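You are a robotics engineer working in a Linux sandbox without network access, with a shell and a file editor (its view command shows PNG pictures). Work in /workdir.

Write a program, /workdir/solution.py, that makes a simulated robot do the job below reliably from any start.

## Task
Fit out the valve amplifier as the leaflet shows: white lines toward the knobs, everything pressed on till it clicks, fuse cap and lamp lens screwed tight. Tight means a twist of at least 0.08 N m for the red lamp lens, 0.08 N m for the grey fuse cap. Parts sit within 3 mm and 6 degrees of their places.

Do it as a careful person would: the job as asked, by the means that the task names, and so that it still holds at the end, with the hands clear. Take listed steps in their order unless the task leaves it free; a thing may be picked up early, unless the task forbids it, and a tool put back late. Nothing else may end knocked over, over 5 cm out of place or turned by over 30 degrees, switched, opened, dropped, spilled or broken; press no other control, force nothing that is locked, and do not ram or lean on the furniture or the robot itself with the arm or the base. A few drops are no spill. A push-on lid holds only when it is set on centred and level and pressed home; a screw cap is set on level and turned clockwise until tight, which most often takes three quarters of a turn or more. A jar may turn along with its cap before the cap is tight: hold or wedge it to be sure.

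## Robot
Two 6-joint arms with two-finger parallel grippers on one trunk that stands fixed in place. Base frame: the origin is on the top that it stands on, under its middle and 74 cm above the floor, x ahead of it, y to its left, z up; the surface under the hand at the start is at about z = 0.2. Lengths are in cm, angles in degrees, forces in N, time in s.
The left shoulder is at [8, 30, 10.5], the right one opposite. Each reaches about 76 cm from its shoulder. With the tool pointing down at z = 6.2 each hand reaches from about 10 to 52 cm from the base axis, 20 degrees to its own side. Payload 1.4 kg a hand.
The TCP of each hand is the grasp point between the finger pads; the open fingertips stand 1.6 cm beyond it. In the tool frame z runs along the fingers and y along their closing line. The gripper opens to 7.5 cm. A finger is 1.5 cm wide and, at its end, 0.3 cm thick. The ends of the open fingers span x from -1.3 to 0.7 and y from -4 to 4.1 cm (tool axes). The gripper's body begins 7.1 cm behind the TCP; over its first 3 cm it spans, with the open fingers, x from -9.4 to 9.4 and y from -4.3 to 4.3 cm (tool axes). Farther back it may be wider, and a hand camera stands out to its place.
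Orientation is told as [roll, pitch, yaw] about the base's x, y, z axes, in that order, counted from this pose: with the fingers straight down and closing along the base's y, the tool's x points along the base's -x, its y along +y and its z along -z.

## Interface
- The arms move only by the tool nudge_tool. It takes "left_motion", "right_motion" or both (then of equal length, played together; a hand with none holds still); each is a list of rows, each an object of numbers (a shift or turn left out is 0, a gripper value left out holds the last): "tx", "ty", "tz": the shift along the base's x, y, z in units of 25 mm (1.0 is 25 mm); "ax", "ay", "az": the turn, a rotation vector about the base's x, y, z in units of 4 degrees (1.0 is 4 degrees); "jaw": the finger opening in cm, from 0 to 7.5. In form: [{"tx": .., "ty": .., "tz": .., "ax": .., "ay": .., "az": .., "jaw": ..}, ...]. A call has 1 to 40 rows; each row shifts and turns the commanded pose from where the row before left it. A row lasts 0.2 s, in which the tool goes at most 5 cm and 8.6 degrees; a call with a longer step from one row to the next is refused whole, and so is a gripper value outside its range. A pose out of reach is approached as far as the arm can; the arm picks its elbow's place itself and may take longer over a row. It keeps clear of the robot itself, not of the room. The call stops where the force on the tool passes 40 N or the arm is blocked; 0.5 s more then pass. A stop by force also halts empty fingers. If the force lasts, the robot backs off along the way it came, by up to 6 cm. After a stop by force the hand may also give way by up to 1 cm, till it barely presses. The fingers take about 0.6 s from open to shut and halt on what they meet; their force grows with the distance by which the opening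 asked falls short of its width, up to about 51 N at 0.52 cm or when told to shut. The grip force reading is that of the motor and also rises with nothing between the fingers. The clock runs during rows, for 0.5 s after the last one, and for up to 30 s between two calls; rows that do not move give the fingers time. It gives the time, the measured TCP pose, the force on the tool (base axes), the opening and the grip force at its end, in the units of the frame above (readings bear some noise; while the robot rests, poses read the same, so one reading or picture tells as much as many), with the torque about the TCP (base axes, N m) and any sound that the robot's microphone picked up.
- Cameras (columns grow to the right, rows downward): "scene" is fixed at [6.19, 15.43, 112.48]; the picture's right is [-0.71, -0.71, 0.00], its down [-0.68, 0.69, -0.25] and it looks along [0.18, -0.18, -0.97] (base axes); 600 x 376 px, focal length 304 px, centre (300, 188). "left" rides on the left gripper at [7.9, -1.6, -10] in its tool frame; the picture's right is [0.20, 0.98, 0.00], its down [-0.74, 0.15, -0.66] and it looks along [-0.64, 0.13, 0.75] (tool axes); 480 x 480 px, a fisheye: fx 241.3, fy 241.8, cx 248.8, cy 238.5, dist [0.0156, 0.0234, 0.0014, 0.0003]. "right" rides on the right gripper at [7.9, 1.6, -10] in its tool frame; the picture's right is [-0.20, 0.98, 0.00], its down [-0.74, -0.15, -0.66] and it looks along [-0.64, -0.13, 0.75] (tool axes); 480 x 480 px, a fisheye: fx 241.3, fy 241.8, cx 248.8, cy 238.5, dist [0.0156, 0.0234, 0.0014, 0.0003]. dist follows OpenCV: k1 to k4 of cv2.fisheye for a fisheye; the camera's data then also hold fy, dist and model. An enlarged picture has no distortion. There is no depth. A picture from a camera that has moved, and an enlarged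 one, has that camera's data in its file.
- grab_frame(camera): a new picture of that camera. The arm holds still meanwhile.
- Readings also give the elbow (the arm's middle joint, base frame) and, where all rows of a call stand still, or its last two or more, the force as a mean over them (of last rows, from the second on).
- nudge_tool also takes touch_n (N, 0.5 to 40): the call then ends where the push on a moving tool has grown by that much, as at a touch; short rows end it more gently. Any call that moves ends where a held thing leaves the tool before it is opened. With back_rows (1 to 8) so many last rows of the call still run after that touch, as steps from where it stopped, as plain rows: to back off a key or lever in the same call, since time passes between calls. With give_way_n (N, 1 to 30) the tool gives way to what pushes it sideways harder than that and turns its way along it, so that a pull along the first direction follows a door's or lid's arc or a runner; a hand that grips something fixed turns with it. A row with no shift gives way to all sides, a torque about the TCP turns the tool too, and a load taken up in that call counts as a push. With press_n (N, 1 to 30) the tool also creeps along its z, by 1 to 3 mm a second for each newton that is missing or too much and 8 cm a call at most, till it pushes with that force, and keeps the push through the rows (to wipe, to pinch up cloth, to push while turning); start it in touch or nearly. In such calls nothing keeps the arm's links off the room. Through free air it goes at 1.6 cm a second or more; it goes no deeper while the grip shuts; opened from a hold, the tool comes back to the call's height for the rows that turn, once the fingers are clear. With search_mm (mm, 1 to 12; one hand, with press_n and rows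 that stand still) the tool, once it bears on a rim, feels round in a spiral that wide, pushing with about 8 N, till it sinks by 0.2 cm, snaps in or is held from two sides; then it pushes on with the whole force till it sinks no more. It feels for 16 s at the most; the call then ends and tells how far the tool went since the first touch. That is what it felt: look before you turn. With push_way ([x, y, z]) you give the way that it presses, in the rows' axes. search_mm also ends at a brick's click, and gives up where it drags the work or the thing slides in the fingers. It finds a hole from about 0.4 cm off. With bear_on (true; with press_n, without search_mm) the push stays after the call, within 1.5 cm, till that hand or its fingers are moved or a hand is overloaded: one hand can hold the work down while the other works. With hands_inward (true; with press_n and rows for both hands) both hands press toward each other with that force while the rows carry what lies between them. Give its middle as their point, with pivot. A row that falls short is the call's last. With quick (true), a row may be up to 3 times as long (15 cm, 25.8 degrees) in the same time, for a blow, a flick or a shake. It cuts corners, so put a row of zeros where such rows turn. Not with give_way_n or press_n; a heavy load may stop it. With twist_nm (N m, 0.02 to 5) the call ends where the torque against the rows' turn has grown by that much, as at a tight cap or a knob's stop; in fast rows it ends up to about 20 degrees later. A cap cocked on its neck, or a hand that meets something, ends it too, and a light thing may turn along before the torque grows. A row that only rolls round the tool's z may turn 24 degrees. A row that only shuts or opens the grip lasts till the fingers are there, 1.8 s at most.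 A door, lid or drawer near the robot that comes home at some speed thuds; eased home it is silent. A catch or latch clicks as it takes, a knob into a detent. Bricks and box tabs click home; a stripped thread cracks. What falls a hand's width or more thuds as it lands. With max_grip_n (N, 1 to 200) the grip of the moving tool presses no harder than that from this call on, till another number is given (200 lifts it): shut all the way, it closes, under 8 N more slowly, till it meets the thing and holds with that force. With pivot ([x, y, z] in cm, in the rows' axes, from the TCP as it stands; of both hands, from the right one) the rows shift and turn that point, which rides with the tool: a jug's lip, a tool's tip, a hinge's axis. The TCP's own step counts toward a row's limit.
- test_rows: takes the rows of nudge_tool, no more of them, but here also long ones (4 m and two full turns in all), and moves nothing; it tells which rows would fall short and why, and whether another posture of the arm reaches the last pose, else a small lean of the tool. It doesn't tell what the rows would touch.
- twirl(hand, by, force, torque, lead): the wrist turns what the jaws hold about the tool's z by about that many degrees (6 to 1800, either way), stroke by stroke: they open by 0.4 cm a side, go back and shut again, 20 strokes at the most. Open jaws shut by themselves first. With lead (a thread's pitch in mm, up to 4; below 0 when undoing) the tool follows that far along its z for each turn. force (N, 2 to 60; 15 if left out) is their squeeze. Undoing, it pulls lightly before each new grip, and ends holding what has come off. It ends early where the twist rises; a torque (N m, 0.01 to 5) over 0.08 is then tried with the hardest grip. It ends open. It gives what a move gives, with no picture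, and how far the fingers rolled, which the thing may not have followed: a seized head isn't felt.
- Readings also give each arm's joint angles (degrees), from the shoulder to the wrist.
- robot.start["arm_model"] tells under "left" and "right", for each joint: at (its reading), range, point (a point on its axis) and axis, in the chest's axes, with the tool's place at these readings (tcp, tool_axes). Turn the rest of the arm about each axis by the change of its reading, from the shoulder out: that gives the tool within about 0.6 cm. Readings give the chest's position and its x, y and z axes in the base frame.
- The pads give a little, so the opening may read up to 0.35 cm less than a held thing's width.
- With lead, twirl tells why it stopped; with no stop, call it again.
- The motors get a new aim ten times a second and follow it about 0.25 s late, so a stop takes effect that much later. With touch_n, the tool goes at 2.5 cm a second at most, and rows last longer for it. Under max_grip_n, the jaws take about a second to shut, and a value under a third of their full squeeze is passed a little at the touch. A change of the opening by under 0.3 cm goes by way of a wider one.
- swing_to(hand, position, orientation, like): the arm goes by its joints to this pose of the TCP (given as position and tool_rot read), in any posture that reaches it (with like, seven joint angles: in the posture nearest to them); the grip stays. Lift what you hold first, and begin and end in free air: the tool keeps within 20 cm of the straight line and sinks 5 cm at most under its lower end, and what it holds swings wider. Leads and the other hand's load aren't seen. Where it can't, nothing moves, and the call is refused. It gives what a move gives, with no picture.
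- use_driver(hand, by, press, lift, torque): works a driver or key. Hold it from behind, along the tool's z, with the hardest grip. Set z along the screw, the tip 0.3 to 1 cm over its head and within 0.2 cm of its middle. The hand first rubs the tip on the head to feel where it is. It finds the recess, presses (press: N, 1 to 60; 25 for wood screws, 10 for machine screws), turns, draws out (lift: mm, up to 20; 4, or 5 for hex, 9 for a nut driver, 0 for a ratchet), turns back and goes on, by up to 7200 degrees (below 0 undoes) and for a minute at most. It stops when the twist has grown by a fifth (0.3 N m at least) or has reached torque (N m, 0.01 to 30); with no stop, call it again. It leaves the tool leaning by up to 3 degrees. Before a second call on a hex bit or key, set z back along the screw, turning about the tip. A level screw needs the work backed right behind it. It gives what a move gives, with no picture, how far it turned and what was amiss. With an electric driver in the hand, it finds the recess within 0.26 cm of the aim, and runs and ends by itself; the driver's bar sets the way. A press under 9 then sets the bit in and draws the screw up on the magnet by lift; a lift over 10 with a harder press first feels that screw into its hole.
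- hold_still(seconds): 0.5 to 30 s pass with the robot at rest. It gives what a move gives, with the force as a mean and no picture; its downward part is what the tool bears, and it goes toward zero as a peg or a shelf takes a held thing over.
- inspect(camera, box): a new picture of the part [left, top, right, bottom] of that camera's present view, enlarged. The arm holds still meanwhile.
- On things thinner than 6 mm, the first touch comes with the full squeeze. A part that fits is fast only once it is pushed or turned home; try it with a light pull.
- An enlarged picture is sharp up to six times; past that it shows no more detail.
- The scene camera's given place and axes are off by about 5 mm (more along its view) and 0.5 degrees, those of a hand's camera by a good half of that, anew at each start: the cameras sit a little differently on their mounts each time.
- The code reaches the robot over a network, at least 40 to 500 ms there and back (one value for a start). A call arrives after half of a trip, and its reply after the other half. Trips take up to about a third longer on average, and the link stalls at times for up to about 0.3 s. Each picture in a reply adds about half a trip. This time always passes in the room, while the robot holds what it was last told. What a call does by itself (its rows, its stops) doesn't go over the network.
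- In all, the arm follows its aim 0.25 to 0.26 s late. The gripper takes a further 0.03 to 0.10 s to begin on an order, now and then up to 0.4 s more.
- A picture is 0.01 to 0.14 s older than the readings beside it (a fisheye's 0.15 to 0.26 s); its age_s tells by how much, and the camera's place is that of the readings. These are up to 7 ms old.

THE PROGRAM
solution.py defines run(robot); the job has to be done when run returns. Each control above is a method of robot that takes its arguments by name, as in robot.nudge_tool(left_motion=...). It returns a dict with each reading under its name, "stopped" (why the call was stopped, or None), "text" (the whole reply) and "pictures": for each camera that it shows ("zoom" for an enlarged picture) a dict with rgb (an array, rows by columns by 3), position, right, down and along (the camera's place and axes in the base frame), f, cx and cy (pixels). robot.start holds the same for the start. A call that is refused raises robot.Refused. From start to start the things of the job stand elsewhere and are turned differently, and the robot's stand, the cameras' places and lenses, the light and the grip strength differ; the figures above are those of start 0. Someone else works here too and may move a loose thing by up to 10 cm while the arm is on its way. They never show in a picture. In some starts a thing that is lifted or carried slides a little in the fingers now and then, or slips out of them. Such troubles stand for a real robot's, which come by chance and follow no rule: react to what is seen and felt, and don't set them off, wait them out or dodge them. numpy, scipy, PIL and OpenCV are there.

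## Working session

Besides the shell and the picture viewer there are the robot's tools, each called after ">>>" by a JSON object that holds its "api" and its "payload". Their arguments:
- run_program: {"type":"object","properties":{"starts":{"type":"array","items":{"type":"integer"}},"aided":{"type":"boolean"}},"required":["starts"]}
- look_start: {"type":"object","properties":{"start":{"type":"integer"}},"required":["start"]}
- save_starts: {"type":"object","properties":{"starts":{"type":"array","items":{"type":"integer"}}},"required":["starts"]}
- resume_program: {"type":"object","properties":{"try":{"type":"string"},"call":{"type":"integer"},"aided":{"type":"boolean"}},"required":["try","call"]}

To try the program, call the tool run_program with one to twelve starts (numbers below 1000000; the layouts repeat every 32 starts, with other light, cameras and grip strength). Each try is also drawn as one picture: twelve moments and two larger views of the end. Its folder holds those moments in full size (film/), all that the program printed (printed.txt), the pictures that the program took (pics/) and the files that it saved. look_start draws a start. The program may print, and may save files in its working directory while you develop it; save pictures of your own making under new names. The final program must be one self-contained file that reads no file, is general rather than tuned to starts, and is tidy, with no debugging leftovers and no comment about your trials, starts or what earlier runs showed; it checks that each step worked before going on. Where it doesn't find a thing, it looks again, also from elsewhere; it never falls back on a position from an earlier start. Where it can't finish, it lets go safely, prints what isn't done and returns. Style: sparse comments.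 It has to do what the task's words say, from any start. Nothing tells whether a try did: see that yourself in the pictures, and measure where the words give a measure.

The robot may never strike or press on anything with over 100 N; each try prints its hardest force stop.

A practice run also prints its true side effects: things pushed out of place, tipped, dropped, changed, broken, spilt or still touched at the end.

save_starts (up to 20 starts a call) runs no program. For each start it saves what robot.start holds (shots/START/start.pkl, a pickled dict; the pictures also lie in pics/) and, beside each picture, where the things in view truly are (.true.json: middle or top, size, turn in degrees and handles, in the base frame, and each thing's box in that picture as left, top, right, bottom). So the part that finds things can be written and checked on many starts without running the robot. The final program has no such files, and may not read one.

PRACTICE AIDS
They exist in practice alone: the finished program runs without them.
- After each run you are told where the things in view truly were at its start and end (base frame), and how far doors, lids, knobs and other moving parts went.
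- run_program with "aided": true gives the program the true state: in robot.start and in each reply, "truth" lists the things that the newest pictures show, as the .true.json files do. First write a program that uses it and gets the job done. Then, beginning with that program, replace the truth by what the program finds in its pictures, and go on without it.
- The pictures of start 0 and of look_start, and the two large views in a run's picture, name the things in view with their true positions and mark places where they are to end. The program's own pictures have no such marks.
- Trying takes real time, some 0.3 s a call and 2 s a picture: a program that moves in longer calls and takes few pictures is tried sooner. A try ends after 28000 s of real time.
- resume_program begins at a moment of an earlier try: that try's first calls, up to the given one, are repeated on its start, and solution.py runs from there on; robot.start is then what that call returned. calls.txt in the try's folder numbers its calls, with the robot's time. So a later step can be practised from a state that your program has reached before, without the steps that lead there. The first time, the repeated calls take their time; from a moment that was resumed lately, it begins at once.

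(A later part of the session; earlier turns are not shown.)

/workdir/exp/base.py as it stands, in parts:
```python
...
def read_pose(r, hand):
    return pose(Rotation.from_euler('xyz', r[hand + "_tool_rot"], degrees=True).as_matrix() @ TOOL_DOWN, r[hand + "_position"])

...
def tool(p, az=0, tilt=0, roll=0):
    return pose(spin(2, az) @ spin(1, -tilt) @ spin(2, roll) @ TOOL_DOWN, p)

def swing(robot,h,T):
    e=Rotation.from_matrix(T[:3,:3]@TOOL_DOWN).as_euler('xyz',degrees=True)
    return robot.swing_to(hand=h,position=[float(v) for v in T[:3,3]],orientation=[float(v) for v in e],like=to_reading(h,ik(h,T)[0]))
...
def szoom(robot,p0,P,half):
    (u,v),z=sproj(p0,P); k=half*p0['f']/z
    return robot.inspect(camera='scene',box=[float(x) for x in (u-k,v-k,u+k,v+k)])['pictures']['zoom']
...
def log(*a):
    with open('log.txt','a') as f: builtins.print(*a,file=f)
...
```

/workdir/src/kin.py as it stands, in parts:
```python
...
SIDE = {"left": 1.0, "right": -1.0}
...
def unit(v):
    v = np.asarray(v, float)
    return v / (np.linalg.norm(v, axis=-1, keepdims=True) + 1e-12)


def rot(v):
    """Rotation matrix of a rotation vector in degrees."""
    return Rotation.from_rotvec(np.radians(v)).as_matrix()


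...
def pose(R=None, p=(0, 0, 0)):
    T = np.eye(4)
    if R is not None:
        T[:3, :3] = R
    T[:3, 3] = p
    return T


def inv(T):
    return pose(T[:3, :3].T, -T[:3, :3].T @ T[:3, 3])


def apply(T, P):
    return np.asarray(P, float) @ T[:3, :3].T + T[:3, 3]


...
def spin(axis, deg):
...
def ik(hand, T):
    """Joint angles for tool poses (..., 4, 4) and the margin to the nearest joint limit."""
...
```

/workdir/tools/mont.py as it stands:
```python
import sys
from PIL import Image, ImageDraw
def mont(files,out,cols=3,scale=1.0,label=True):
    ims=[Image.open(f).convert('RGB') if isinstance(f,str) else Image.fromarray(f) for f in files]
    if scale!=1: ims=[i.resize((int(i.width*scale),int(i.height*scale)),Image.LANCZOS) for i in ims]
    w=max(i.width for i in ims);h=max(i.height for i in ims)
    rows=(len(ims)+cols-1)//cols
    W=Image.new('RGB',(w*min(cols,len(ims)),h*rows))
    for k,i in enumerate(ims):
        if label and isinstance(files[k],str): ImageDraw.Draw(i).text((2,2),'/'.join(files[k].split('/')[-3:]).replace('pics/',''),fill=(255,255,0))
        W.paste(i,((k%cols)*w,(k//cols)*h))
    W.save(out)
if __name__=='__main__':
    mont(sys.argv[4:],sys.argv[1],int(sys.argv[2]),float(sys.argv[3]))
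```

>>> {"api": "run_program", "payload": {"starts": [12]}}

```text
start 12: the program ran to its end; ended at 32 s after 36 calls; force stops 0; side effects: none; picture: runs/006_start12/film.png
truly, at the start (base frame, cm): white cartridge fuse middle [25.4, 20.5, 1.8], turned 90.0 degrees; blue can capacitor middle [18.2, 10.6, 4.5], turned -76.0 degrees; blue can capacitor middle [25.3, 31.8, 4.6], turned -135.0 degrees; small red valve middle [42.3, 35.1, 1.6], turned -179.0 degrees; small red valve middle [31.7, 36.1, 4.1], turned -167.0 degrees; screening can middle [41.3, -45.3, 4.3], turned -162.0 degrees; screening can middle [27.3, -26.3, 4.4], turned 73.0 degrees; big brown valve middle [8.9, 13.9, 2.0], turned -127.0 degrees; big brown valve middle [38.2, 20.5, 6.4], turned -99.0 degrees; tall black valve middle [54.2, 25.9, 1.6], turned 77.0 degrees; grey fuse cap middle [40.0, -22.8, 1.3], turned -146.0 degrees; red lamp lens middle [11.7, 0.1, 1.0], turned 148.0 degrees; big cream knob middle [40.1, -31.5, 1.2], turned -179.0 degrees; small black knob middle [20.2, -24.8, 1.2], turned -178.0 degrees; small black knob middle [35.0, -25.6, 1.2], turned -47.0 degrees; white disc clamp middle [32.0, 42.0, 1.0], turned 90.0 degrees
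truly, at the end (base frame, cm): blue can capacitor middle [18.2, 10.6, 4.5], turned -76.0 degrees; blue can capacitor middle [25.3, 31.8, 4.6], turned -135.0 degrees; small red valve middle [42.3, 35.1, 1.6], turned -179.0 degrees; small red valve middle [31.7, 36.1, 4.1], turned -167.0 degrees; screening can middle [41.3, -45.3, 4.3], turned -162.0 degrees; screening can middle [27.3, -26.3, 4.4], turned 73.0 degrees; big brown valve middle [8.9, 13.9, 2.0], turned -127.0 degrees; big brown valve middle [38.2, 20.5, 6.4], turned -99.0 degrees; tall black valve middle [54.2, 25.9, 1.6], turned 77.0 degrees; grey fuse cap middle [40.0, -22.8, 1.3], turned -146.0 degrees; red lamp lens middle [11.7, 0.1, 1.0], turned 148.0 degrees; big cream knob middle [40.1, -31.5, 1.2], turned -179.0 degrees; small black knob middle [20.2, -24.8, 1.2], turned -178.0 degrees; small black knob middle [35.0, -25.6, 1.2], turned -47.0 degrees; amplifier chassis middle [35.0, -2.5, 6.6], turned -90.0 degrees; leaflet middle [61.6, -2.5, 20.4], turned -90.0 degrees
```

```bash
cd /workdir; sed -i 's/UPPER, FORE, WRIST, ELBOW_KINK = .*/UPPER, FORE, WRIST, ELBOW_KINK = 26.39, 25.23, 7.39, 13.78/; s/HAND = np.array.*/HAND = np.array([4.40, 0.0, 16.63])/' src/kin.py; cat src/kin.py exp/base.py > /tmp/lib0.py; tail -4 runs/006_start12/log.txt; python3 - <<'EOF'
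import sys; sys.path+=['/tmp','tools']
from lib0 import *
from mont import mont
L=pickle.load(open('runs/006_start12/log.pkl','rb'))
ims=[]
for tag,r,z,pr,pl in L[:4]:
    T=read_pose(r,'left')
    # orthorectify on plane through the tool: horizontal axis tool z
    ax=1 if tag==0 else 0
    S=30
    zz,aa=np.meshgrid(np.arange(-26*S,4*S)/S,np.arange(-12*S,12*S)/S)
    P=np.zeros(zz.shape+(3,));P[...,2]=zz;P[...,ax]=aa
    if tag==0: P[...,0]=-2
    d=apply(T,P)-z['position'];w=d@z['along']
    im=cv2.remap(z['rgb'],(z['cx']+z['f']*(d@z['right'])/w).astype('f4'),(z['cy']+z['f']*(d@z['down'])/w).astype('f4'),cv2.INTER_CUBIC)
    im=(255*(im/255)**0.6).astype('u1')
    print(tag,unit(apply(inv(T),z['position'])))
    for k in range(-26,4,2):
        cv2.line(im,((k+26)*S,0),((k+26)*S,24*S),(0,255,255) if k else (255,0,0),1) if k%4==0 else None
        cv2.putText(im,str(k),((k+26)*S,12),0,0.45,(255,255,0))
    for k in range(-12,12,2):
        cv2.line(im,(0,(k+12)*S),(30*S,(k+12)*S),(0,255,255) if k else (255,0,0),1) if k%4==0 else None
        cv2.putText(im,str(k),(0,(k+12)*S),0,0.45,(255,255,0))
    ims.append(im)
mont(ims,'pics/a.png',2)
EOF
```

```text
chest axes: [[1.0, 0.0, 0.0], [0.0, 1.0, 0.0], [0.0, 0.0, 1.0]]
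1.3164489269256592 5.2
1.2747197151184082 14.4
1.8878631591796875 24.1
0 [-0.9  -0.31 -0.3 ]
0 [-0.9  -0.31 -0.3 ]
90 [ 0.29 -0.91 -0.3 ]
90 [ 0.29 -0.91 -0.3 ]
```

View /workdir/pics/a.png

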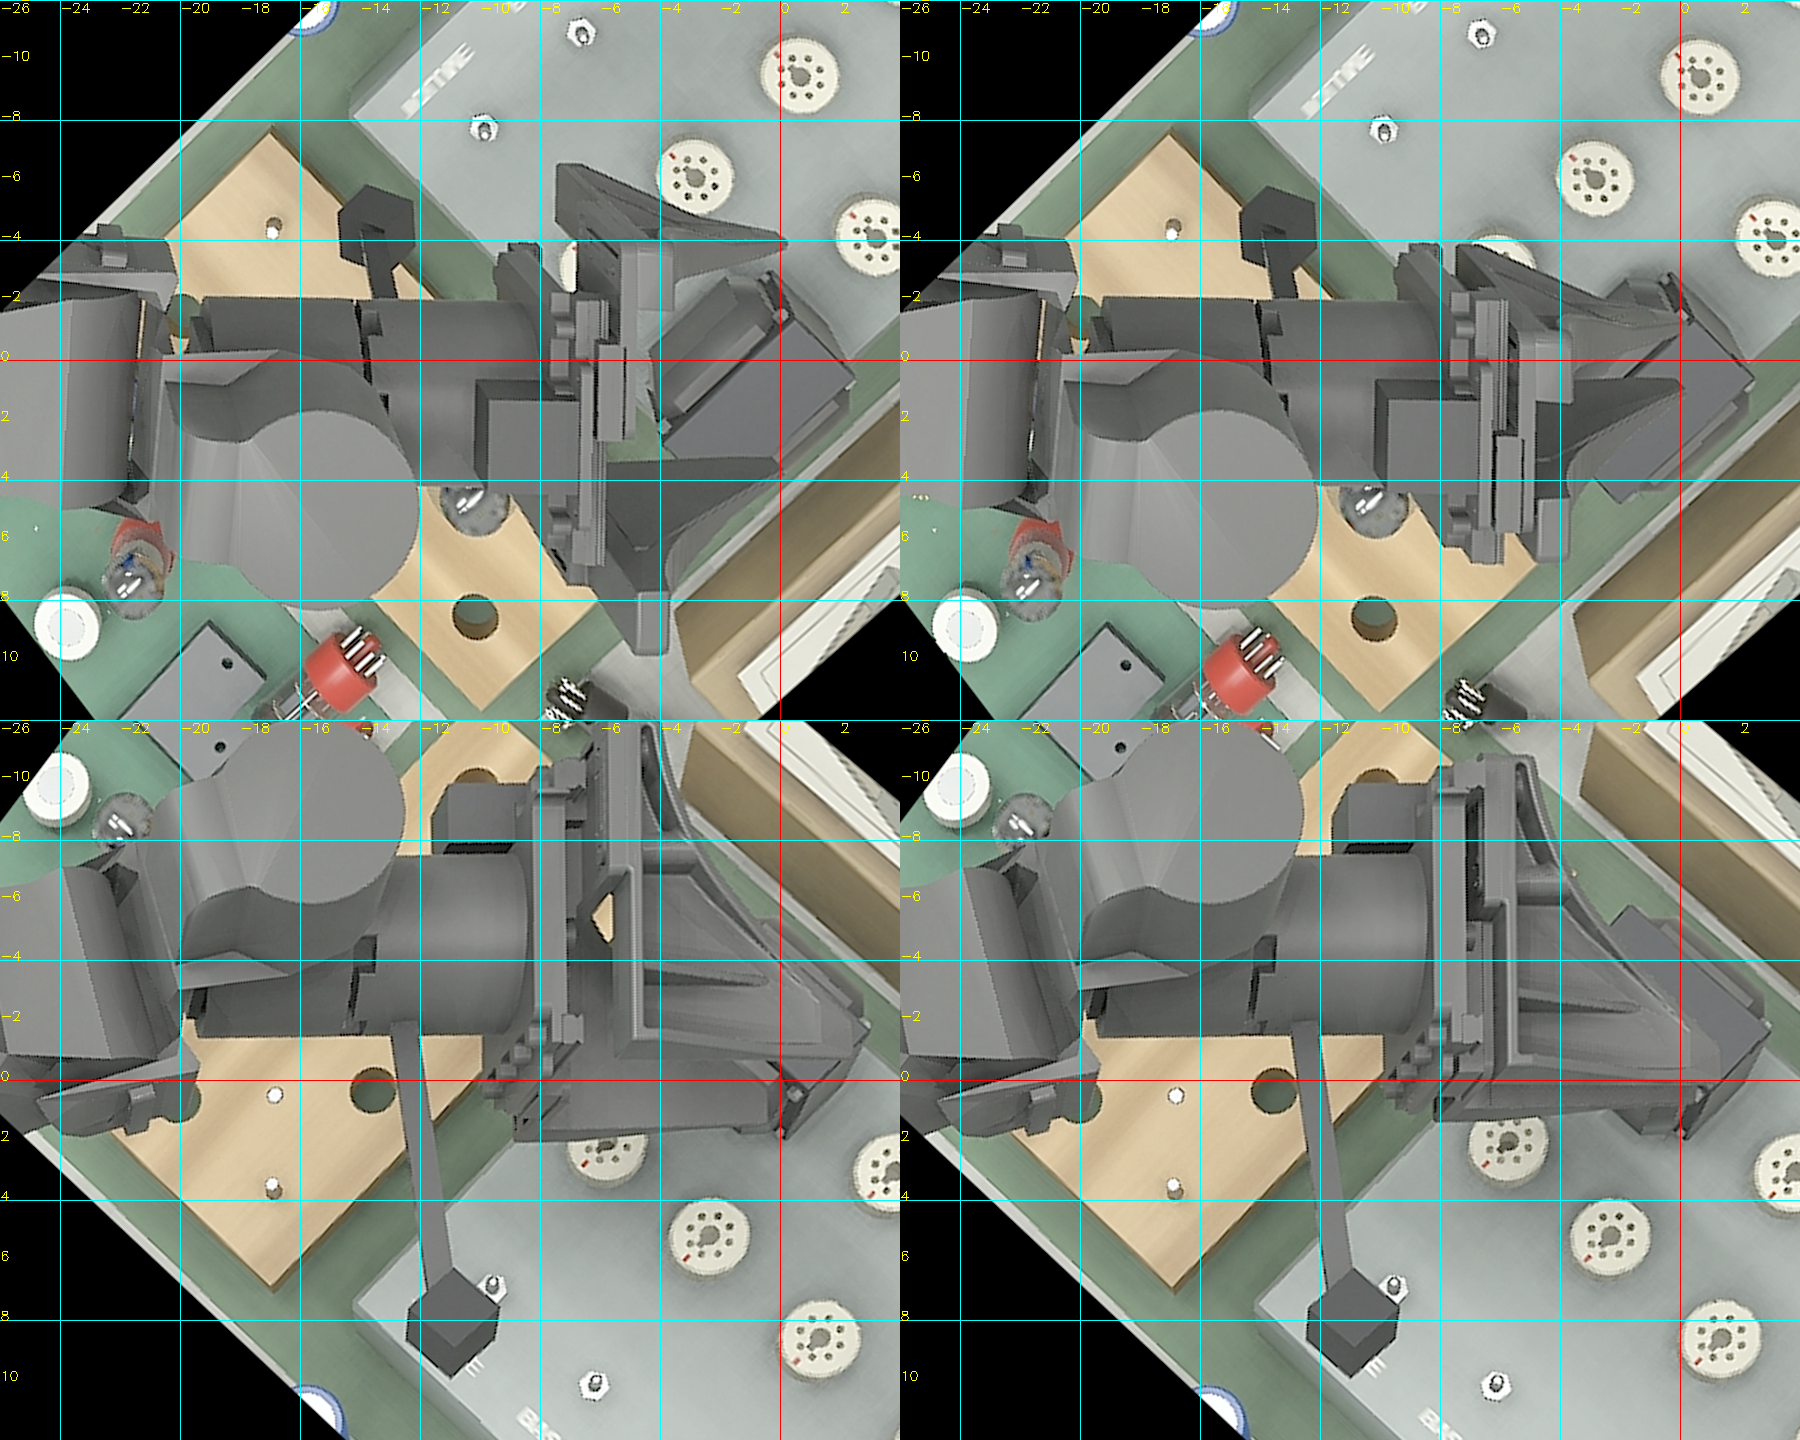

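```bash
cd /workdir; cat > exp/e2.py <<'EOF'
def run(robot):
    L=[]
    p0=robot.start['pictures']['scene']
    r=swing(robot,'left',tool([36,29,22],0,25)); log(r['text'])
    def shot(tag):
        r=robot.hold_still(seconds=0.5)
        T=read_pose(r,'left')
        L.append((tag,r,szoom(robot,p0,apply(T,[-3,0,-6]),8),szoom(robot,p0,apply(T,[-3,0,-25]),22),robot.grab_frame(camera='left')['pictures']['left']))
    P=np.array([30,-5,45.]);v=unit(p0['position']-P)
    z=unit([0.55,-0.83,0]);z=unit(z-v*(z@v))
    for roll in (0,90):
        x=-v;R=np.c_[x,np.cross(z,x),z]@spin(2,roll)
        T=pose(R,P);log(ik('left',T))
        r=swing(robot,'left',T)
        shot(roll)
        robot.nudge_tool(left_motion=[{'jaw':2.0}])
        shot(roll)
        robot.nudge_tool(left_motion=[{'jaw':7.5}])
    pickle.dump(L,open('log.pkl','wb'))
EOF
cat src/kin.py exp/base.py exp/e2.py > solution.py
```

```text
(no output)
```

>>> {"api": "run_program", "payload": {"starts": [10]}}

```text
start 10: the program ran to its end; ended at 19 s after 23 calls; force stops 0; side effects: none; picture: runs/007_start10/film.png
truly, at the start (base frame, cm): white cartridge fuse middle [25.4, 25.5, 1.8], turned 90.0 degrees; blue can capacitor middle [17.4, 33.5, 4.5], turned -113.0 degrees; blue can capacitor middle [16.3, 3.6, 4.5], turned 154.0 degrees; small red valve middle [24.7, 38.0, 1.5], turned -98.0 degrees; small red valve middle [31.9, 32.0, 4.5], turned 83.0 degrees; screening can middle [26.2, -28.9, 4.4], turned 128.0 degrees; screening can middle [56.0, -30.6, 4.3], turned -122.0 degrees; big brown valve middle [54.6, 33.7, 2.0], turned -58.0 degrees; big brown valve middle [36.8, 39.6, 2.1], turned 110.0 degrees; tall black valve middle [16.6, 24.7, 1.7], turned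 107.0 degrees; grey fuse cap middle [29.2, -16.3, 1.3], turned -175.0 degrees; red lamp lens middle [8.2, -0.5, 1.0], turned 0.0 degrees; big cream knob middle [42.9, -23.9, 1.2], turned -178.0 degrees; small black knob middle [35.0, -25.1, 1.2], turned -34.0 degrees; small black knob middle [20.1, -20.6, 1.2], turned 21.0 degrees; white disc clamp middle [32.0, 47.0, 1.0], turned 90.0 degrees
truly, at the end (base frame, cm): blue can capacitor middle [16.3, 3.6, 4.5], turned 154.0 degrees; small red valve middle [24.7, 38.0, 1.5], turned -98.0 degrees; small red valve middle [31.9, 32.0, 4.5], turned 83.0 degrees; screening can middle [26.2, -28.9, 4.4], turned 128.0 degrees; screening can middle [56.0, -30.6, 4.3], turned -122.0 degrees; big brown valve middle [54.6, 33.7, 2.0], turned -58.0 degrees; big brown valve middle [36.8, 39.6, 2.1], turned 110.0 degrees; tall black valve middle [16.6, 24.7, 1.7], turned 107.0 degrees; grey fuse cap middle [29.2, -16.3, 1.3], turned -175.0 degrees; red lamp lens middle [8.2, -0.5, 1.0], turned 0.0 degrees; big cream knob middle [42.9, -23.9, 1.2], turned -178.0 degrees; small black knob middle [35.0, -25.1, 1.2], turned -34.0 degrees; small black knob middle [20.1, -20.6, 1.2], turned 21.0 degrees; black test lead middle [20.1, -39.5, 0.4]; blue test lead middle [20.1, -46.5, 0.4]; black plug middle [10.7, -37.7, 0.8], turned 90.0 degrees
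```

```bash
cd /workdir; python3 - <<'EOF'
import sys; sys.path+=['/tmp','tools']
from lib0 import *
from mont import mont
L=pickle.load(open('runs/007_start10/log.pkl','rb'))
ims=[]
for tag,r,z,pr,pl in [L[0],L[1],L[3]]:
    T=read_pose(r,'left')
    ax=1 if tag==0 else 0
    S=40
    a0=-9 if tag==0 else -12
    zz,aa=np.meshgrid(np.arange(-12*S,3*S)/S,np.arange(a0*S,(a0+18)*S)/S)
    P=np.zeros(zz.shape+(3,));P[...,2]=zz;P[...,ax]=aa
    if tag==0: P[...,0]=-2
    d=apply(T,P)-z['position'];w=d@z['along']
    im=cv2.remap(z['rgb'],(z['cx']+z['f']*(d@z['right'])/w).astype('f4'),(z['cy']+z['f']*(d@z['down'])/w).astype('f4'),cv2.INTER_CUBIC)
    im=(255*(im/255)**0.6).astype('u1')
    print(tag,unit(apply(inv(T),z['position'])))
    for k in range(-12,3,2):
        cv2.line(im,((k+12)*S,0),((k+12)*S,24*S),(0,255,255) if k else (255,0,0),1)
        cv2.putText(im,str(k),((k+12)*S,12),0,0.45,(255,255,0))
    for k in range(-12,12,2):
        cv2.line(im,(0,(k-a0)*S),(30*S,(k-a0)*S),(0,255,255) if k else (255,0,0),1)
        cv2.putText(im,str(k),(0,(k-a0)*S),0,0.45,(255,255,0))
    ims.append(im)
W=np.vstack([np.hstack(ims),np.hstack([L[0][3]['rgb'],L[2][3]['rgb'],cv2.resize(L[1][4]['rgb'][140:340,90:410],(600,376))])])
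cv2.imwrite('pics/a.png',W[...,::-1]);print(L[0][3]['f'],np.linalg.norm(L[0][3]['position']-[30,-5,45]))
EOF
```

```text
0 [-1.   -0.02 -0.02]
0 [-1.   -0.01 -0.02]
90 [-0.01  1.   -0.03]
612.1 72.7142881420151
```

View /workdir/pics/a.png

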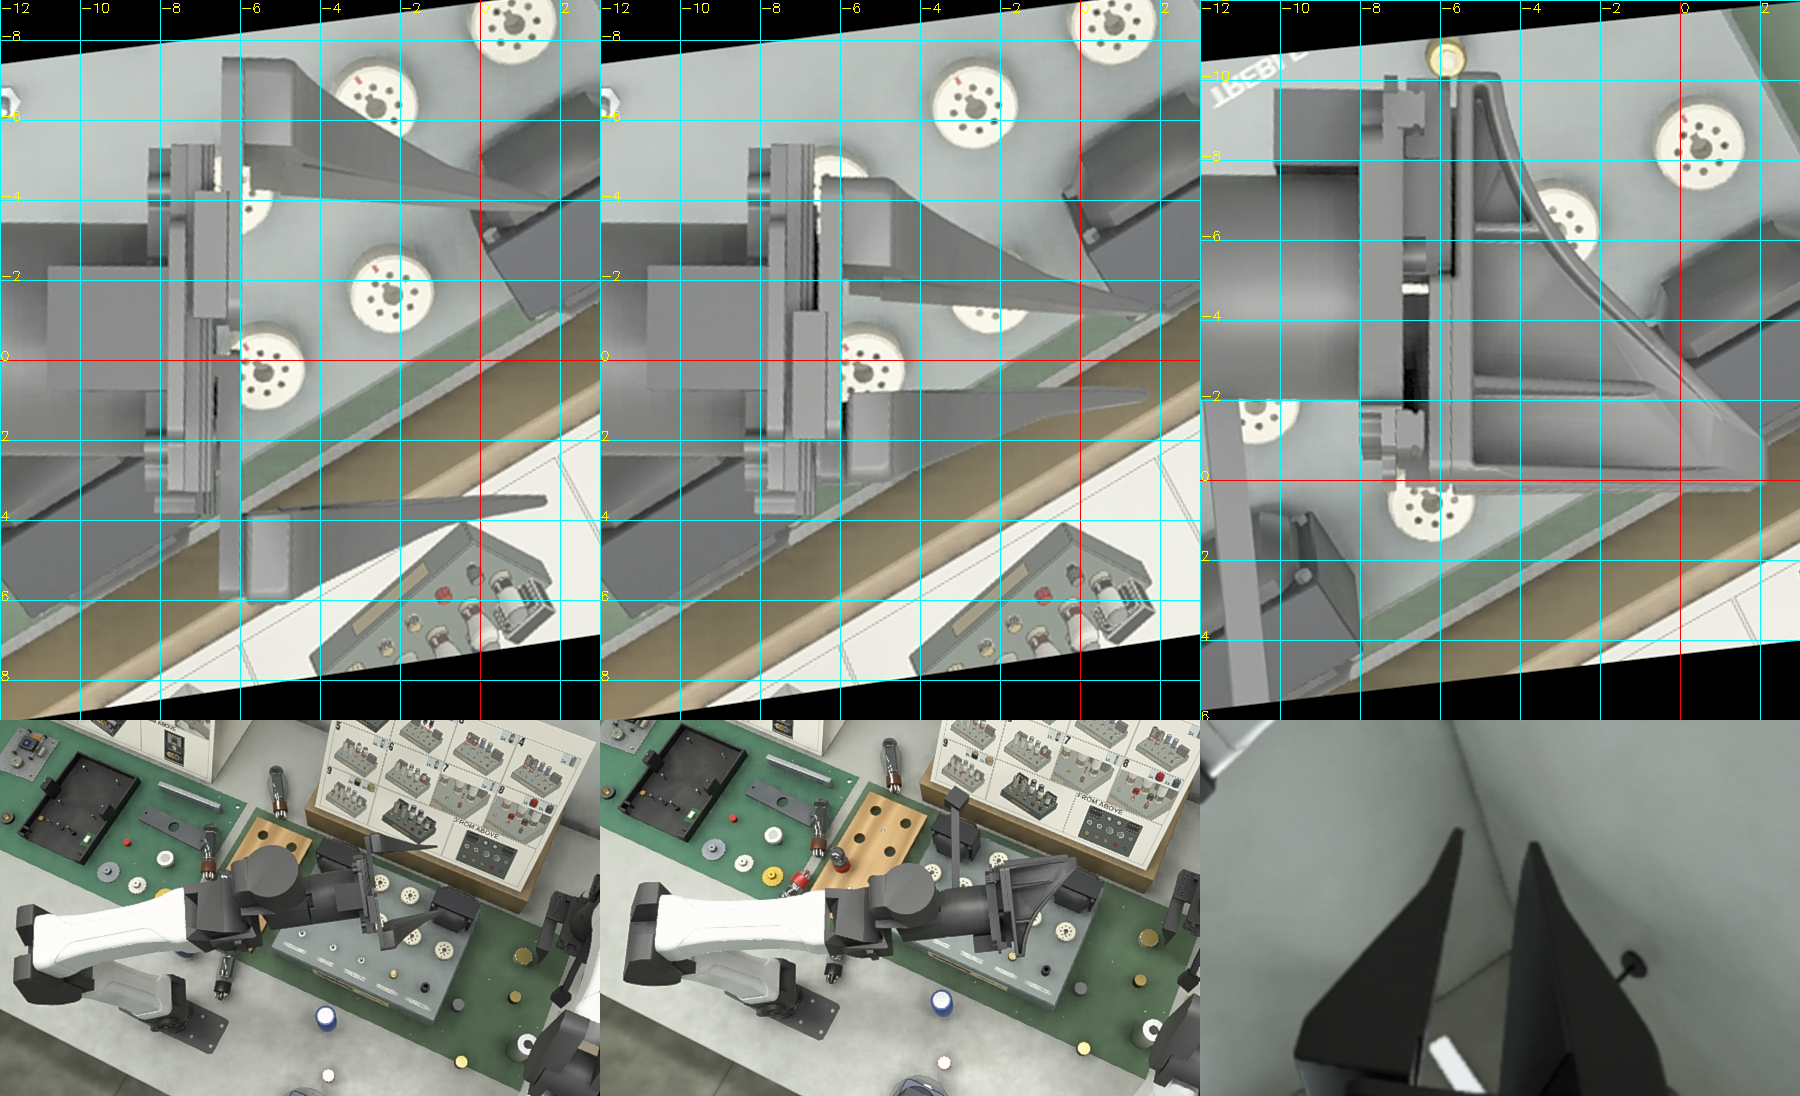

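```bash
cd /workdir; cat > src/cam.py <<'EOF'


class View:
    """A picture with its lens and the pose of its camera."""

    def __init__(self, pic, T=None):
        self.rgb = pic["rgb"]
        self.f = np.array([pic["f"], pic.get("fy", pic["f"])], float)
        self.c = np.array([pic["cx"], pic["cy"]], float) - 0.5
        self.dist = np.array(pic["dist"], float) if pic.get("model") == "fisheye" else None
        u, _, vt = np.linalg.svd(np.c_[pic["right"], pic["down"], pic["along"]])
        self.told = pose(u @ vt, pic["position"])
        self.T = self.told if T is None else T

    @property
    def eye(self):
        return self.T[:3, 3]

    def bend(self, th):
        return th * (1 + np.polyval(np.r_[self.dist[::-1], 0], th * th))

    def project(self, P, T=None):
        T = self.T if T is None else T
        p = (np.asarray(P, float) - T[:3, 3]) @ T[:3, :3]
        if self.dist is None:
            return self.c + self.f * p[..., :2] / np.maximum(p[..., 2:], 1e-3)
        r = np.hypot(p[..., :1], p[..., 1:2]) + 1e-9
        return self.c + self.f * p[..., :2] * self.bend(np.arctan2(r, p[..., 2:])) / r

    def ray(self, uv):
        m = (np.asarray(uv, float) - self.c) / self.f
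        if self.dist is None:
            d = unit(np.concatenate([m, np.ones_like(m[..., :1])], -1))
        else:
            r = np.linalg.norm(m, axis=-1, keepdims=True) + 1e-9
            grid = np.linspace(0, 1.7, 400)
            th = np.interp(r, self.bend(grid), grid)
            d = np.concatenate([m / r * np.sin(th), np.cos(th)], -1)
        return d @ self.T[:3, :3].T

    def on_plane(self, uv, z):
        d = self.ray(uv)
        return self.eye + d * (z - self.eye[2]) / d[..., 2:]

    def inside(self, uv, edge=1):
        h, w = self.rgb.shape[:2]
        ok = (uv[..., 0] >= edge) & (uv[..., 0] <= w - 1 - edge) & (uv[..., 1] >= edge) & (uv[..., 1] <= h - 1 - edge)
        if self.dist is not None:
            ok &= np.linalg.norm((uv - self.c) / self.f, axis=-1) < 1.08
        return ok

    def read(self, uv, image=None):
        image = self.rgb if image is None else image
        flat = np.clip(uv, -1e4, 1e4).reshape(-1, 2).astype(np.float32)
        n = len(flat)
        grid = np.resize(flat, (max(1, -(-n // 512)), 512, 2))
        out = cv2.remap(image, grid, None, cv2.INTER_LINEAR, borderMode=cv2.BORDER_REPLICATE)
        return out.reshape((-1,) + image.shape[2:])[:n].reshape(uv.shape[:-1] + image.shape[2:])


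def nudged(T, x):
    """T shifted by x[:3] (cm) and turned about its own origin by x[3:] (degrees), in world axes."""
    return pose(rot(x[3:6]) @ T[:3, :3], T[:3, 3] + x[:3])
EOF
cat > exp/e3.py <<'EOF'
def run(robot):
    rng=np.random.default_rng(int(abs(robot.start['left_position'][2])*1000))
    L=[]
    yc=[t for t in robot.start['truth'] if 'cartridge' in t['name']][0]['centre'][1]-23
    p0=robot.start['pictures']['scene']
    for h in SIDE: swing(robot,h,tool([30,42*SIDE[h],26],20*SIDE[h],35))
    S=[szoom(robot,p0,[36,yc+d,5],11) for d in (-9,9)]
    for h in SIDE:
        s=SIDE[h]; n=0
        swing(robot,h,tool([33,20*s,26],-20*s,35))
        while n<24:
            T=tool([rng.uniform(25,43),yc+rng.uniform(-16,16),rng.uniform(19,28)],rng.uniform(-100,100),rng.uniform(0,50),rng.uniform(-110,110))
            q,m=ik(h,T)
            C=apply(T,[7.9,-1.6*s,-10]);d=unit(apply(inv(T),[38,yc,5.5])-[7.9,-1.6*s,-10])
            if m<8 or d@unit([-0.25,0,0.97])<0.9 or C[0]>45 or apply(T,[-9,0,-6])[0]>50: continue
            try: r=swing(robot,h,T)
            except robot.Refused as e: log(e); continue
            n+=1
            r2=robot.hold_still(seconds=0.5)
            g=robot.grab_frame(camera=h)['pictures'][h]
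            L.append((h,T,r,r2,g))
            if n%3==0:
                for k in range(2):
                    row=dict(zip(('tx','ty','tz','ax','ay','az'),map(float,rng.uniform(-1,1,6)*[.4,.4,.4,1,1,1])))
                    r=robot.nudge_tool(**{h+'_motion':[row]})
                    r2=robot.hold_still(seconds=0.5)
                    L.append((h,row,r,r2,robot.grab_frame(camera=h)['pictures'][h]))
        swing(robot,h,tool([33,20*s,26],-20*s,35))
        swing(robot,h,tool([30,42*SIDE[h],26],20*SIDE[h],35))
    pickle.dump((yc,robot.start,S,L),open('log.pkl','wb'))
EOF
cat src/kin.py src/cam.py exp/base.py > /tmp/lib0.py; cat /tmp/lib0.py exp/e3.py > solution.py; (for i in $(seq 1 12); do sleep 15; ps aux --sort=-%cpu | head -4 | cut -c1-150; ls runs | tail -8 | tr '\n' ' '; uptime; done > /tmp/load.txt 2>&1 &)
```

```text
(no output)
```

>>> {"api": "run_program", "payload": {"starts": [10,12,17,20,21,28], "aided": true}}

```text
start 10: the program ran to its end; ended at 237 s after 250 calls; force stops 0; side effects: none; picture: runs/008_start10/film.png
truly, at the start (base frame, cm): white cartridge fuse middle [25.4, 25.5, 1.8], turned 90.0 degrees; blue can capacitor middle [17.4, 33.5, 4.5], turned -113.0 degrees; blue can capacitor middle [16.3, 3.6, 4.5], turned 154.0 degrees; small red valve middle [24.7, 38.0, 1.5], turned -98.0 degrees; small red valve middle [31.9, 32.0, 4.5], turned 83.0 degrees; screening can middle [26.2, -28.9, 4.4], turned 128.0 degrees; screening can middle [56.0, -30.6, 4.3], turned -122.0 degrees; big brown valve middle [54.6, 33.7, 2.0], turned -58.0 degrees; big brown valve middle [36.8, 39.6, 2.1], turned 110.0 degrees; tall black valve middle [16.6, 24.7, 1.7], turned 107.0 degrees; grey fuse cap middle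 [29.2, -16.3, 1.3], turned -175.0 degrees; red lamp lens middle [8.2, -0.5, 1.0], turned 0.0 degrees; big cream knob middle [42.9, -23.9, 1.2], turned -178.0 degrees; small black knob middle [35.0, -25.1, 1.2], turned -34.0 degrees; small black knob middle [20.1, -20.6, 1.2], turned 21.0 degrees; white disc clamp middle [32.0, 47.0, 1.0], turned 90.0 degrees
truly, at the end (base frame, cm): white cartridge fuse middle [25.4, 25.5, 1.8], turned 90.0 degrees; blue can capacitor middle [17.4, 33.5, 4.5], turned -113.0 degrees; blue can capacitor middle [16.3, 3.6, 4.5], turned 154.0 degrees; small red valve middle [24.7, 38.0, 1.5], turned -98.0 degrees; small red valve middle [31.9, 32.0, 4.5], turned 83.0 degrees; screening can middle [26.2, -28.9, 4.4], turned 128.0 degrees; screening can middle [56.0, -30.6, 4.3], turned -122.0 degrees; big brown valve middle [54.6, 33.7, 2.0], turned -58.0 degrees; big brown valve middle [36.8, 39.6, 2.1], turned 110.0 degrees; tall black valve middle [16.6, 24.7, 1.7], turned 107.0 degrees; grey fuse cap middle [29.2, -16.3, 1.3], turned -175.0 degrees; red lamp lens middle [8.2, -0.5, 1.0], turned 0.0 degrees; big cream knob middle [42.9, -23.9, 1.2], turned -178.0 degrees; small black knob middle [35.0, -25.1, 1.2], turned -34.0 degrees; small black knob middle [20.1, -20.6, 1.2], turned 21.0 degrees; white disc clamp middle [32.0, 47.0, 1.0], turned 90.0 degrees

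start 12: the program ran to its end; ended at 249 s after 250 calls; force stops 0; side effects: none; picture: runs/008_start12/film.png
truly, at the start (base frame, cm): white cartridge fuse middle [25.4, 20.5, 1.8], turned 90.0 degrees; blue can capacitor middle [18.2, 10.6, 4.5], turned -76.0 degrees; blue can capacitor middle [25.3, 31.8, 4.6], turned -135.0 degrees; small red valve middle [42.3, 35.1, 1.6], turned -179.0 degrees; small red valve middle [31.7, 36.1, 4.1], turned -167.0 degrees; screening can middle [41.3, -45.3, 4.3], turned -162.0 degrees; screening can middle [27.3, -26.3, 4.4], turned 73.0 degrees; big brown valve middle [8.9, 13.9, 2.0], turned -127.0 degrees; big brown valve middle [38.2, 20.5, 6.4], turned -99.0 degrees; tall black valve middle [54.2, 25.9, 1.6], turned 77.0 degrees; grey fuse cap middle [40.0, -22.8, 1.3], turned -146.0 degrees; red lamp lens middle [11.7, 0.1, 1.0], turned 148.0 degrees; big cream knob middle [40.1, -31.5, 1.2], turned -179.0 degrees; small black knob middle [20.2, -24.8, 1.2], turned -178.0 degrees; small black knob middle [35.0, -25.6, 1.2], turned -47.0 degrees; white disc clamp middle [32.0, 42.0, 1.0], turned 90.0 degrees
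truly, at the end (base frame, cm): white cartridge fuse middle [25.4, 20.5, 1.8], turned 90.0 degrees; blue can capacitor middle [18.2, 10.6, 4.5], turned -76.0 degrees; blue can capacitor middle [25.3, 31.8, 4.6], turned -135.0 degrees; small red valve middle [42.3, 35.1, 1.6], turned -179.0 degrees; small red valve middle [31.7, 36.1, 4.1], turned -167.0 degrees; screening can middle [41.3, -45.3, 4.3], turned -162.0 degrees; screening can middle [27.3, -26.3, 4.4], turned 73.0 degrees; big brown valve middle [8.9, 13.9, 2.0], turned -127.0 degrees; big brown valve middle [38.2, 20.5, 6.4], turned -99.0 degrees; tall black valve middle [54.2, 25.9, 1.6], turned 77.0 degrees; grey fuse cap middle [40.0, -22.8, 1.3], turned -146.0 degrees; red lamp lens middle [11.7, 0.1, 1.0], turned 148.0 degrees; big cream knob middle [40.1, -31.5, 1.2], turned -179.0 degrees; small black knob middle [20.2, -24.8, 1.2], turned -178.0 degrees; small black knob middle [35.0, -25.6, 1.2], turned -47.0 degrees; white disc clamp middle [32.0, 42.0, 1.0], turned 90.0 degrees

start 17: the program ran to its end; ended at 200 s after 250 calls; force stops 0; side effects: none; picture: runs/008_start17/film.png
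truly, at the start (base frame, cm): white cartridge fuse middle [25.4, 15.5, 1.8], turned 90.0 degrees; blue can capacitor middle [46.6, 30.6, 1.9], turned 35.0 degrees; blue can capacitor middle [16.6, 20.5, 4.5], turned 63.0 degrees; small red valve middle [31.8, 30.5, 4.1], turned 120.0 degrees; small red valve middle [14.2, -5.4, 3.9], turned -78.0 degrees; screening can middle [22.4, -43.3, 4.4], turned 85.0 degrees; screening can middle [51.4, -34.5, 4.4], turned 91.0 degrees; big brown valve middle [44.7, 22.0, 6.4], turned -80.0 degrees; big brown valve middle [12.9, 9.3, 2.0], turned 48.0 degrees; tall black valve middle [44.6, 15.5, 5.6], turned -106.0 degrees; grey fuse cap middle [49.6, -41.7, 1.3], turned 110.0 degrees; red lamp lens middle [19.2, -34.7, 1.0], turned -36.0 degrees; big cream knob middle [30.0, -36.6, 1.2], turned -109.0 degrees; small black knob middle [32.3, -29.0, 1.2], turned -71.0 degrees; small black knob middle [15.4, -13.2, 1.0], turned 122.0 degrees; clamp bridge middle [38.9, 38.3, 0.6], turned -99.0 degrees
truly, at the end (base frame, cm): white cartridge fuse middle [25.4, 15.5, 1.8], turned 90.0 degrees; blue can capacitor middle [46.6, 30.6, 1.9], turned 35.0 degrees; blue can capacitor middle [16.6, 20.5, 4.5], turned 63.0 degrees; small red valve middle [31.8, 30.5, 4.1], turned 120.0 degrees; small red valve middle [14.2, -5.4, 3.9], turned -78.0 degrees; screening can middle [22.4, -43.3, 4.4], turned 85.0 degrees; screening can middle [51.4, -34.5, 4.4], turned 91.0 degrees; big brown valve middle [44.7, 22.0, 6.4], turned -80.0 degrees; big brown valve middle [12.9, 9.3, 2.0], turned 48.0 degrees; tall black valve middle [44.6, 15.5, 5.6], turned -106.0 degrees; grey fuse cap middle [49.6, -41.7, 1.3], turned 110.0 degrees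; big cream knob middle [30.0, -36.6, 1.2], turned -109.0 degrees; small black knob middle [32.3, -29.0, 1.2], turned -71.0 degrees; small black knob middle [15.4, -13.2, 1.0], turned 122.0 degrees; white disc clamp middle [32.0, 37.0, 1.0], turned 90.0 degrees; red gear retainer middle [32.0, 46.2, 0.7], turned 90.0 degrees

start 20: the program ran to its end; ended at 275 s after 250 calls; force stops 0; side effects: none; picture: runs/008_start20/film.png
truly, at the start (base frame, cm): white cartridge fuse middle [25.4, 20.5, 1.8], turned 90.0 degrees; blue can capacitor middle [21.9, 32.4, 4.5], turned 155.0 degrees; blue can capacitor middle [11.1, 12.1, 1.7], turned -158.0 degrees; small red valve middle [18.6, 6.5, 3.9], turned -82.0 degrees; small red valve middle [17.4, 12.7, 3.9], turned -122.0 degrees; screening can middle [42.9, -24.3, 4.4], turned 112.0 degrees; screening can middle [29.3, -23.5, 4.4], turned 107.0 degrees; big brown valve middle [54.9, 26.7, 2.0], turned 141.0 degrees; big brown valve middle [38.2, 20.5, 6.4], turned -99.0 degrees; tall black valve middle [31.7, 15.5, 5.2], turned 92.0 degrees; grey fuse cap middle [13.9, -1.5, 1.2], turned 118.0 degrees; big cream knob middle [37.1, -23.4, 1.2], turned 86.0 degrees; small black knob middle [44.0, -41.7, 1.0], turned -92.0 degrees; small black knob middle [52.8, -30.2, 1.0], turned -174.0 degrees; white disc clamp middle [32.0, 42.0, 1.0], turned 90.0 degrees; clamp bridge middle [39.0, 44.5, 0.6], turned -93.0 degrees
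truly, at the end (base frame, cm): white cartridge fuse middle [25.4, 20.5, 1.8], turned 90.0 degrees; blue can capacitor middle [21.9, 32.4, 4.5], turned 155.0 degrees; blue can capacitor middle [11.1, 12.1, 1.7], turned -158.0 degrees; small red valve middle [18.6, 6.5, 3.9], turned -82.0 degrees; small red valve middle [17.4, 12.7, 3.9], turned -122.0 degrees; screening can middle [42.9, -24.3, 4.4], turned 112.0 degrees; screening can middle [29.3, -23.5, 4.4], turned 107.0 degrees; big brown valve middle [54.9, 26.7, 2.0], turned 141.0 degrees; big brown valve middle [38.2, 20.5, 6.4], turned -99.0 degrees; tall black valve middle [31.7, 15.5, 5.2], turned 92.0 degrees; grey fuse cap middle [13.9, -1.5, 1.2], turned 118.0 degrees; big cream knob middle [37.1, -23.4, 1.2], turned 86.0 degrees; small black knob middle [44.0, -41.7, 1.0], turned -92.0 degrees; small black knob middle [52.8, -30.2, 1.0], turned -174.0 degrees; white disc clamp middle [32.0, 42.0, 1.0], turned 90.0 degrees; white gear middle [25.0, 44.5, 0.9], turned 90.0 degrees

start 21: the program ran to its end; ended at 206 s after 250 calls; force stops 0; side effects: none; picture: runs/008_start21/film.png
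truly, at the start (base frame, cm): white cartridge fuse middle [25.4, 15.5, 1.8], turned 90.0 degrees; blue can capacitor middle [17.9, 26.5, 4.5], turned -140.0 degrees; blue can capacitor middle [62.3, 28.2, 4.5], turned 90.0 degrees; small red valve middle [15.2, 11.5, 1.5], turned -93.0 degrees; small red valve middle [7.0, 9.1, 1.5], turned -11.0 degrees; screening can middle [15.0, -23.5, 4.3], turned -78.0 degrees; screening can middle [33.6, -31.0, 4.4], turned -155.0 degrees; big brown valve middle [44.6, 21.9, 6.4], turned -78.0 degrees; big brown valve middle [52.6, 19.4, 2.3], turned 120.0 degrees; tall black valve middle [15.3, 3.6, 1.6], turned 14.0 degrees; grey fuse cap middle [20.2, -15.7, 1.3], turned -118.0 degrees; red lamp lens middle [25.6, -32.2, 1.1], turned 62.0 degrees; big cream knob middle [43.6, -35.0, 1.2], turned -31.0 degrees; small black knob middle [22.0, -37.8, 1.2], turned -103.0 degrees; small black knob middle [26.3, -26.7, 1.2], turned 94.0 degrees; clamp bridge middle [39.0, 39.5, 0.6], turned -93.0 degrees
truly, at the end (base frame, cm): white cartridge fuse middle [25.4, 15.5, 1.8], turned 90.0 degrees; blue can capacitor middle [17.9, 26.5, 4.5], turned -140.0 degrees; blue can capacitor middle [62.3, 28.2, 4.5], turned 90.0 degrees; small red valve middle [15.2, 11.5, 1.5], turned -93.0 degrees; small red valve middle [7.0, 9.1, 1.5], turned -11.0 degrees; screening can middle [15.0, -23.5, 4.3], turned -78.0 degrees; screening can middle [33.6, -31.0, 4.4], turned -155.0 degrees; big brown valve middle [44.6, 21.9, 6.4], turned -78.0 degrees; big brown valve middle [52.6, 19.4, 2.3], turned 120.0 degrees; tall black valve middle [15.3, 3.6, 1.6], turned 14.0 degrees; grey fuse cap middle [20.2, -15.7, 1.3], turned -118.0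 degrees; red lamp lens middle [25.6, -32.2, 1.1], turned 62.0 degrees; big cream knob middle [43.6, -35.0, 1.2], turned -31.0 degrees; small black knob middle [22.0, -37.8, 1.2], turned -103.0 degrees; small black knob middle [26.3, -26.7, 1.2], turned 94.0 degrees; white disc clamp middle [32.0, 37.0, 1.0], turned 90.0 degrees

start 28: the program ran to its end; ended at 206 s after 250 calls; force stops 0; side effects: none; picture: runs/008_start28/film.png
truly, at the start (base frame, cm): white cartridge fuse middle [25.4, 15.5, 1.8], turned 90.0 degrees; blue can capacitor middle [55.9, 23.7, 1.7], turned -89.0 degrees; blue can capacitor middle [14.3, 24.9, 4.5], turned 54.0 degrees; small red valve middle [9.5, 16.4, 3.9], turned -94.0 degrees; small red valve middle [55.7, 32.4, 1.5], turned -49.0 degrees; screening can middle [14.3, -12.4, 4.3], turned 102.0 degrees; screening can middle [20.7, -36.7, 4.4], turned 14.0 degrees; big brown valve middle [43.3, 27.7, 2.0], turned 87.0 degrees; big brown valve middle [38.2, 15.5, 6.4], turned -99.0 degrees; tall black valve middle [11.3, 11.8, 1.6], turned -16.0 degrees; grey fuse cap middle [18.6, -5.2, 1.2], turned 109.0 degrees; red lamp lens middle [40.5, -38.2, 1.1], turned -48.0 degrees; big cream knob middle [33.1, -35.0, 1.2], turned -64.0 degrees; small black knob middle [23.2, -31.2, 1.2], turned 94.0 degrees; small black knob middle [48.4, -41.4, 1.2], turned 75.0 degrees; clamp bridge middle [39.0, 39.5, 0.6], turned -93.0 degrees
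truly, at the end (base frame, cm): white cartridge fuse middle [25.4, 15.5, 1.8], turned 90.0 degrees; blue can capacitor middle [55.9, 23.7, 1.7], turned -89.0 degrees; blue can capacitor middle [14.3, 24.9, 4.5], turned 54.0 degrees; small red valve middle [9.5, 16.4, 3.9], turned -94.0 degrees; small red valve middle [55.7, 32.4, 1.5], turned -49.0 degrees; screening can middle [14.3, -12.4, 4.3], turned 102.0 degrees; screening can middle [20.7, -36.7, 4.4], turned 14.0 degrees; big brown valve middle [43.3, 27.7, 2.0], turned 87.0 degrees; big brown valve middle [38.2, 15.5, 6.4], turned -99.0 degrees; tall black valve middle [11.3, 11.8, 1.6], turned -16.0 degrees; grey fuse cap middle [18.6, -5.2, 1.2], turned 109.0 degrees; red lamp lens middle [40.5, -38.2, 1.1], turned -48.0 degrees; big cream knob middle [33.1, -35.0, 1.2], turned -64.0 degrees; small black knob middle [23.2, -31.2, 1.2], turned 94.0 degrees; small black knob middle [48.4, -41.4, 1.2], turned 75.0 degrees; white disc clamp middle [32.0, 37.0, 1.0], turned 90.0 degrees
```

```bash
cd /workdir; for d in runs/008_*; do echo $d $(stat -c %y $d/solution.py | cut -c12-19) $(stat -c %y $d/log.pkl | cut -c12-19); done; grep load /tmp/load.txt | tail -3
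```

```text
runs/008_start10 13:42:57 13:47:56
runs/008_start12 13:42:35 13:47:51
runs/008_start17 13:42:37 13:47:25
runs/008_start20 13:42:34 13:48:02
runs/008_start21 13:42:37 13:47:19
runs/008_start28 13:42:58 13:47:48
006_start12 007_start10 008_start10 008_start12 008_start17 008_start20 008_start21 008_start28  13:44:46 up 19 min,  0 users,  load average: 0.00, 0.00, 0.00
006_start12 007_start10 008_start10 008_start12 008_start17 008_start20 008_start21 008_start28  13:45:01 up 20 min,  0 users,  load average: 0.00, 0.00, 0.00
006_start12 007_start10 008_start10 008_start12 008_start17 008_start20 008_start21 008_start28  13:45:16 up 20 min,  0 users,  load average: 0.00, 0.00, 0.00
```

```bash
cd /workdir; cat > /tmp/a.py <<'EOF'
import sys; sys.path+=['/tmp','tools']
from lib0 import *
from mont import mont
yc,st,S,L=pickle.load(open('runs/008_start10/log.pkl','rb'))
Lz=pickle.load(open('runs/005_start8/log.pkl','rb'))
v=View(S[0])
def patch(v,P,half,res):
    g=np.arange(-round(half/res),round(half/res)+1)*res
    X,Y=np.meshgrid(-g,-g,indexing='ij')
    return v.read(v.project(np.stack([X+P[0],Y+P[1],X*0+P[2]],-1)))
print(v.f, np.linalg.norm(v.eye-[36,0,5]))
im=cv2.imread('runs/004_start8/big.png')
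ims=[]
for (u,w) in [(951,1197),(1057,1435),(1220,1474),(896,1390)]:
    u=int(u*1962/1904);w=int(w*1962/1904)
    ims.append(cv2.resize(im[w-55:w+55,u-55:u+55,::-1],None,fx=4,fy=4,interpolation=cv2.INTER_CUBIC))
mont(ims,'pics/a.png',4)
p0=pickle.load(open('shots/8/start.pkl','rb'))['pictures']['scene']
for P in ([35.6,-1.9,6],[27.8,-8.3,5.8],[27.9,-14.4,6.8],[27.9,-2.1,5]):
    V=View(p0);P=np.array(P);print([(V.project(P+e)-V.project(P))*24 for e in np.eye(3)])
EOF
python3 /tmp/a.py
```

```text
[1905. 1905.] 112.49910088529596
[array([ 30.87, -94.75]), array([-103.07,  -31.15]), array([  6.19, -40.35])]
[array([  30.36, -101.6 ]), array([-107.14,  -33.4 ]), array([ 10.21, -33.11])]
[array([  28.32, -103.82]), array([-109.68,  -34.13]), array([ 16.44, -32.18])]
[array([ 32.29, -99.45]), array([-104.8 ,  -32.69]), array([  4.33, -34.26])]
```

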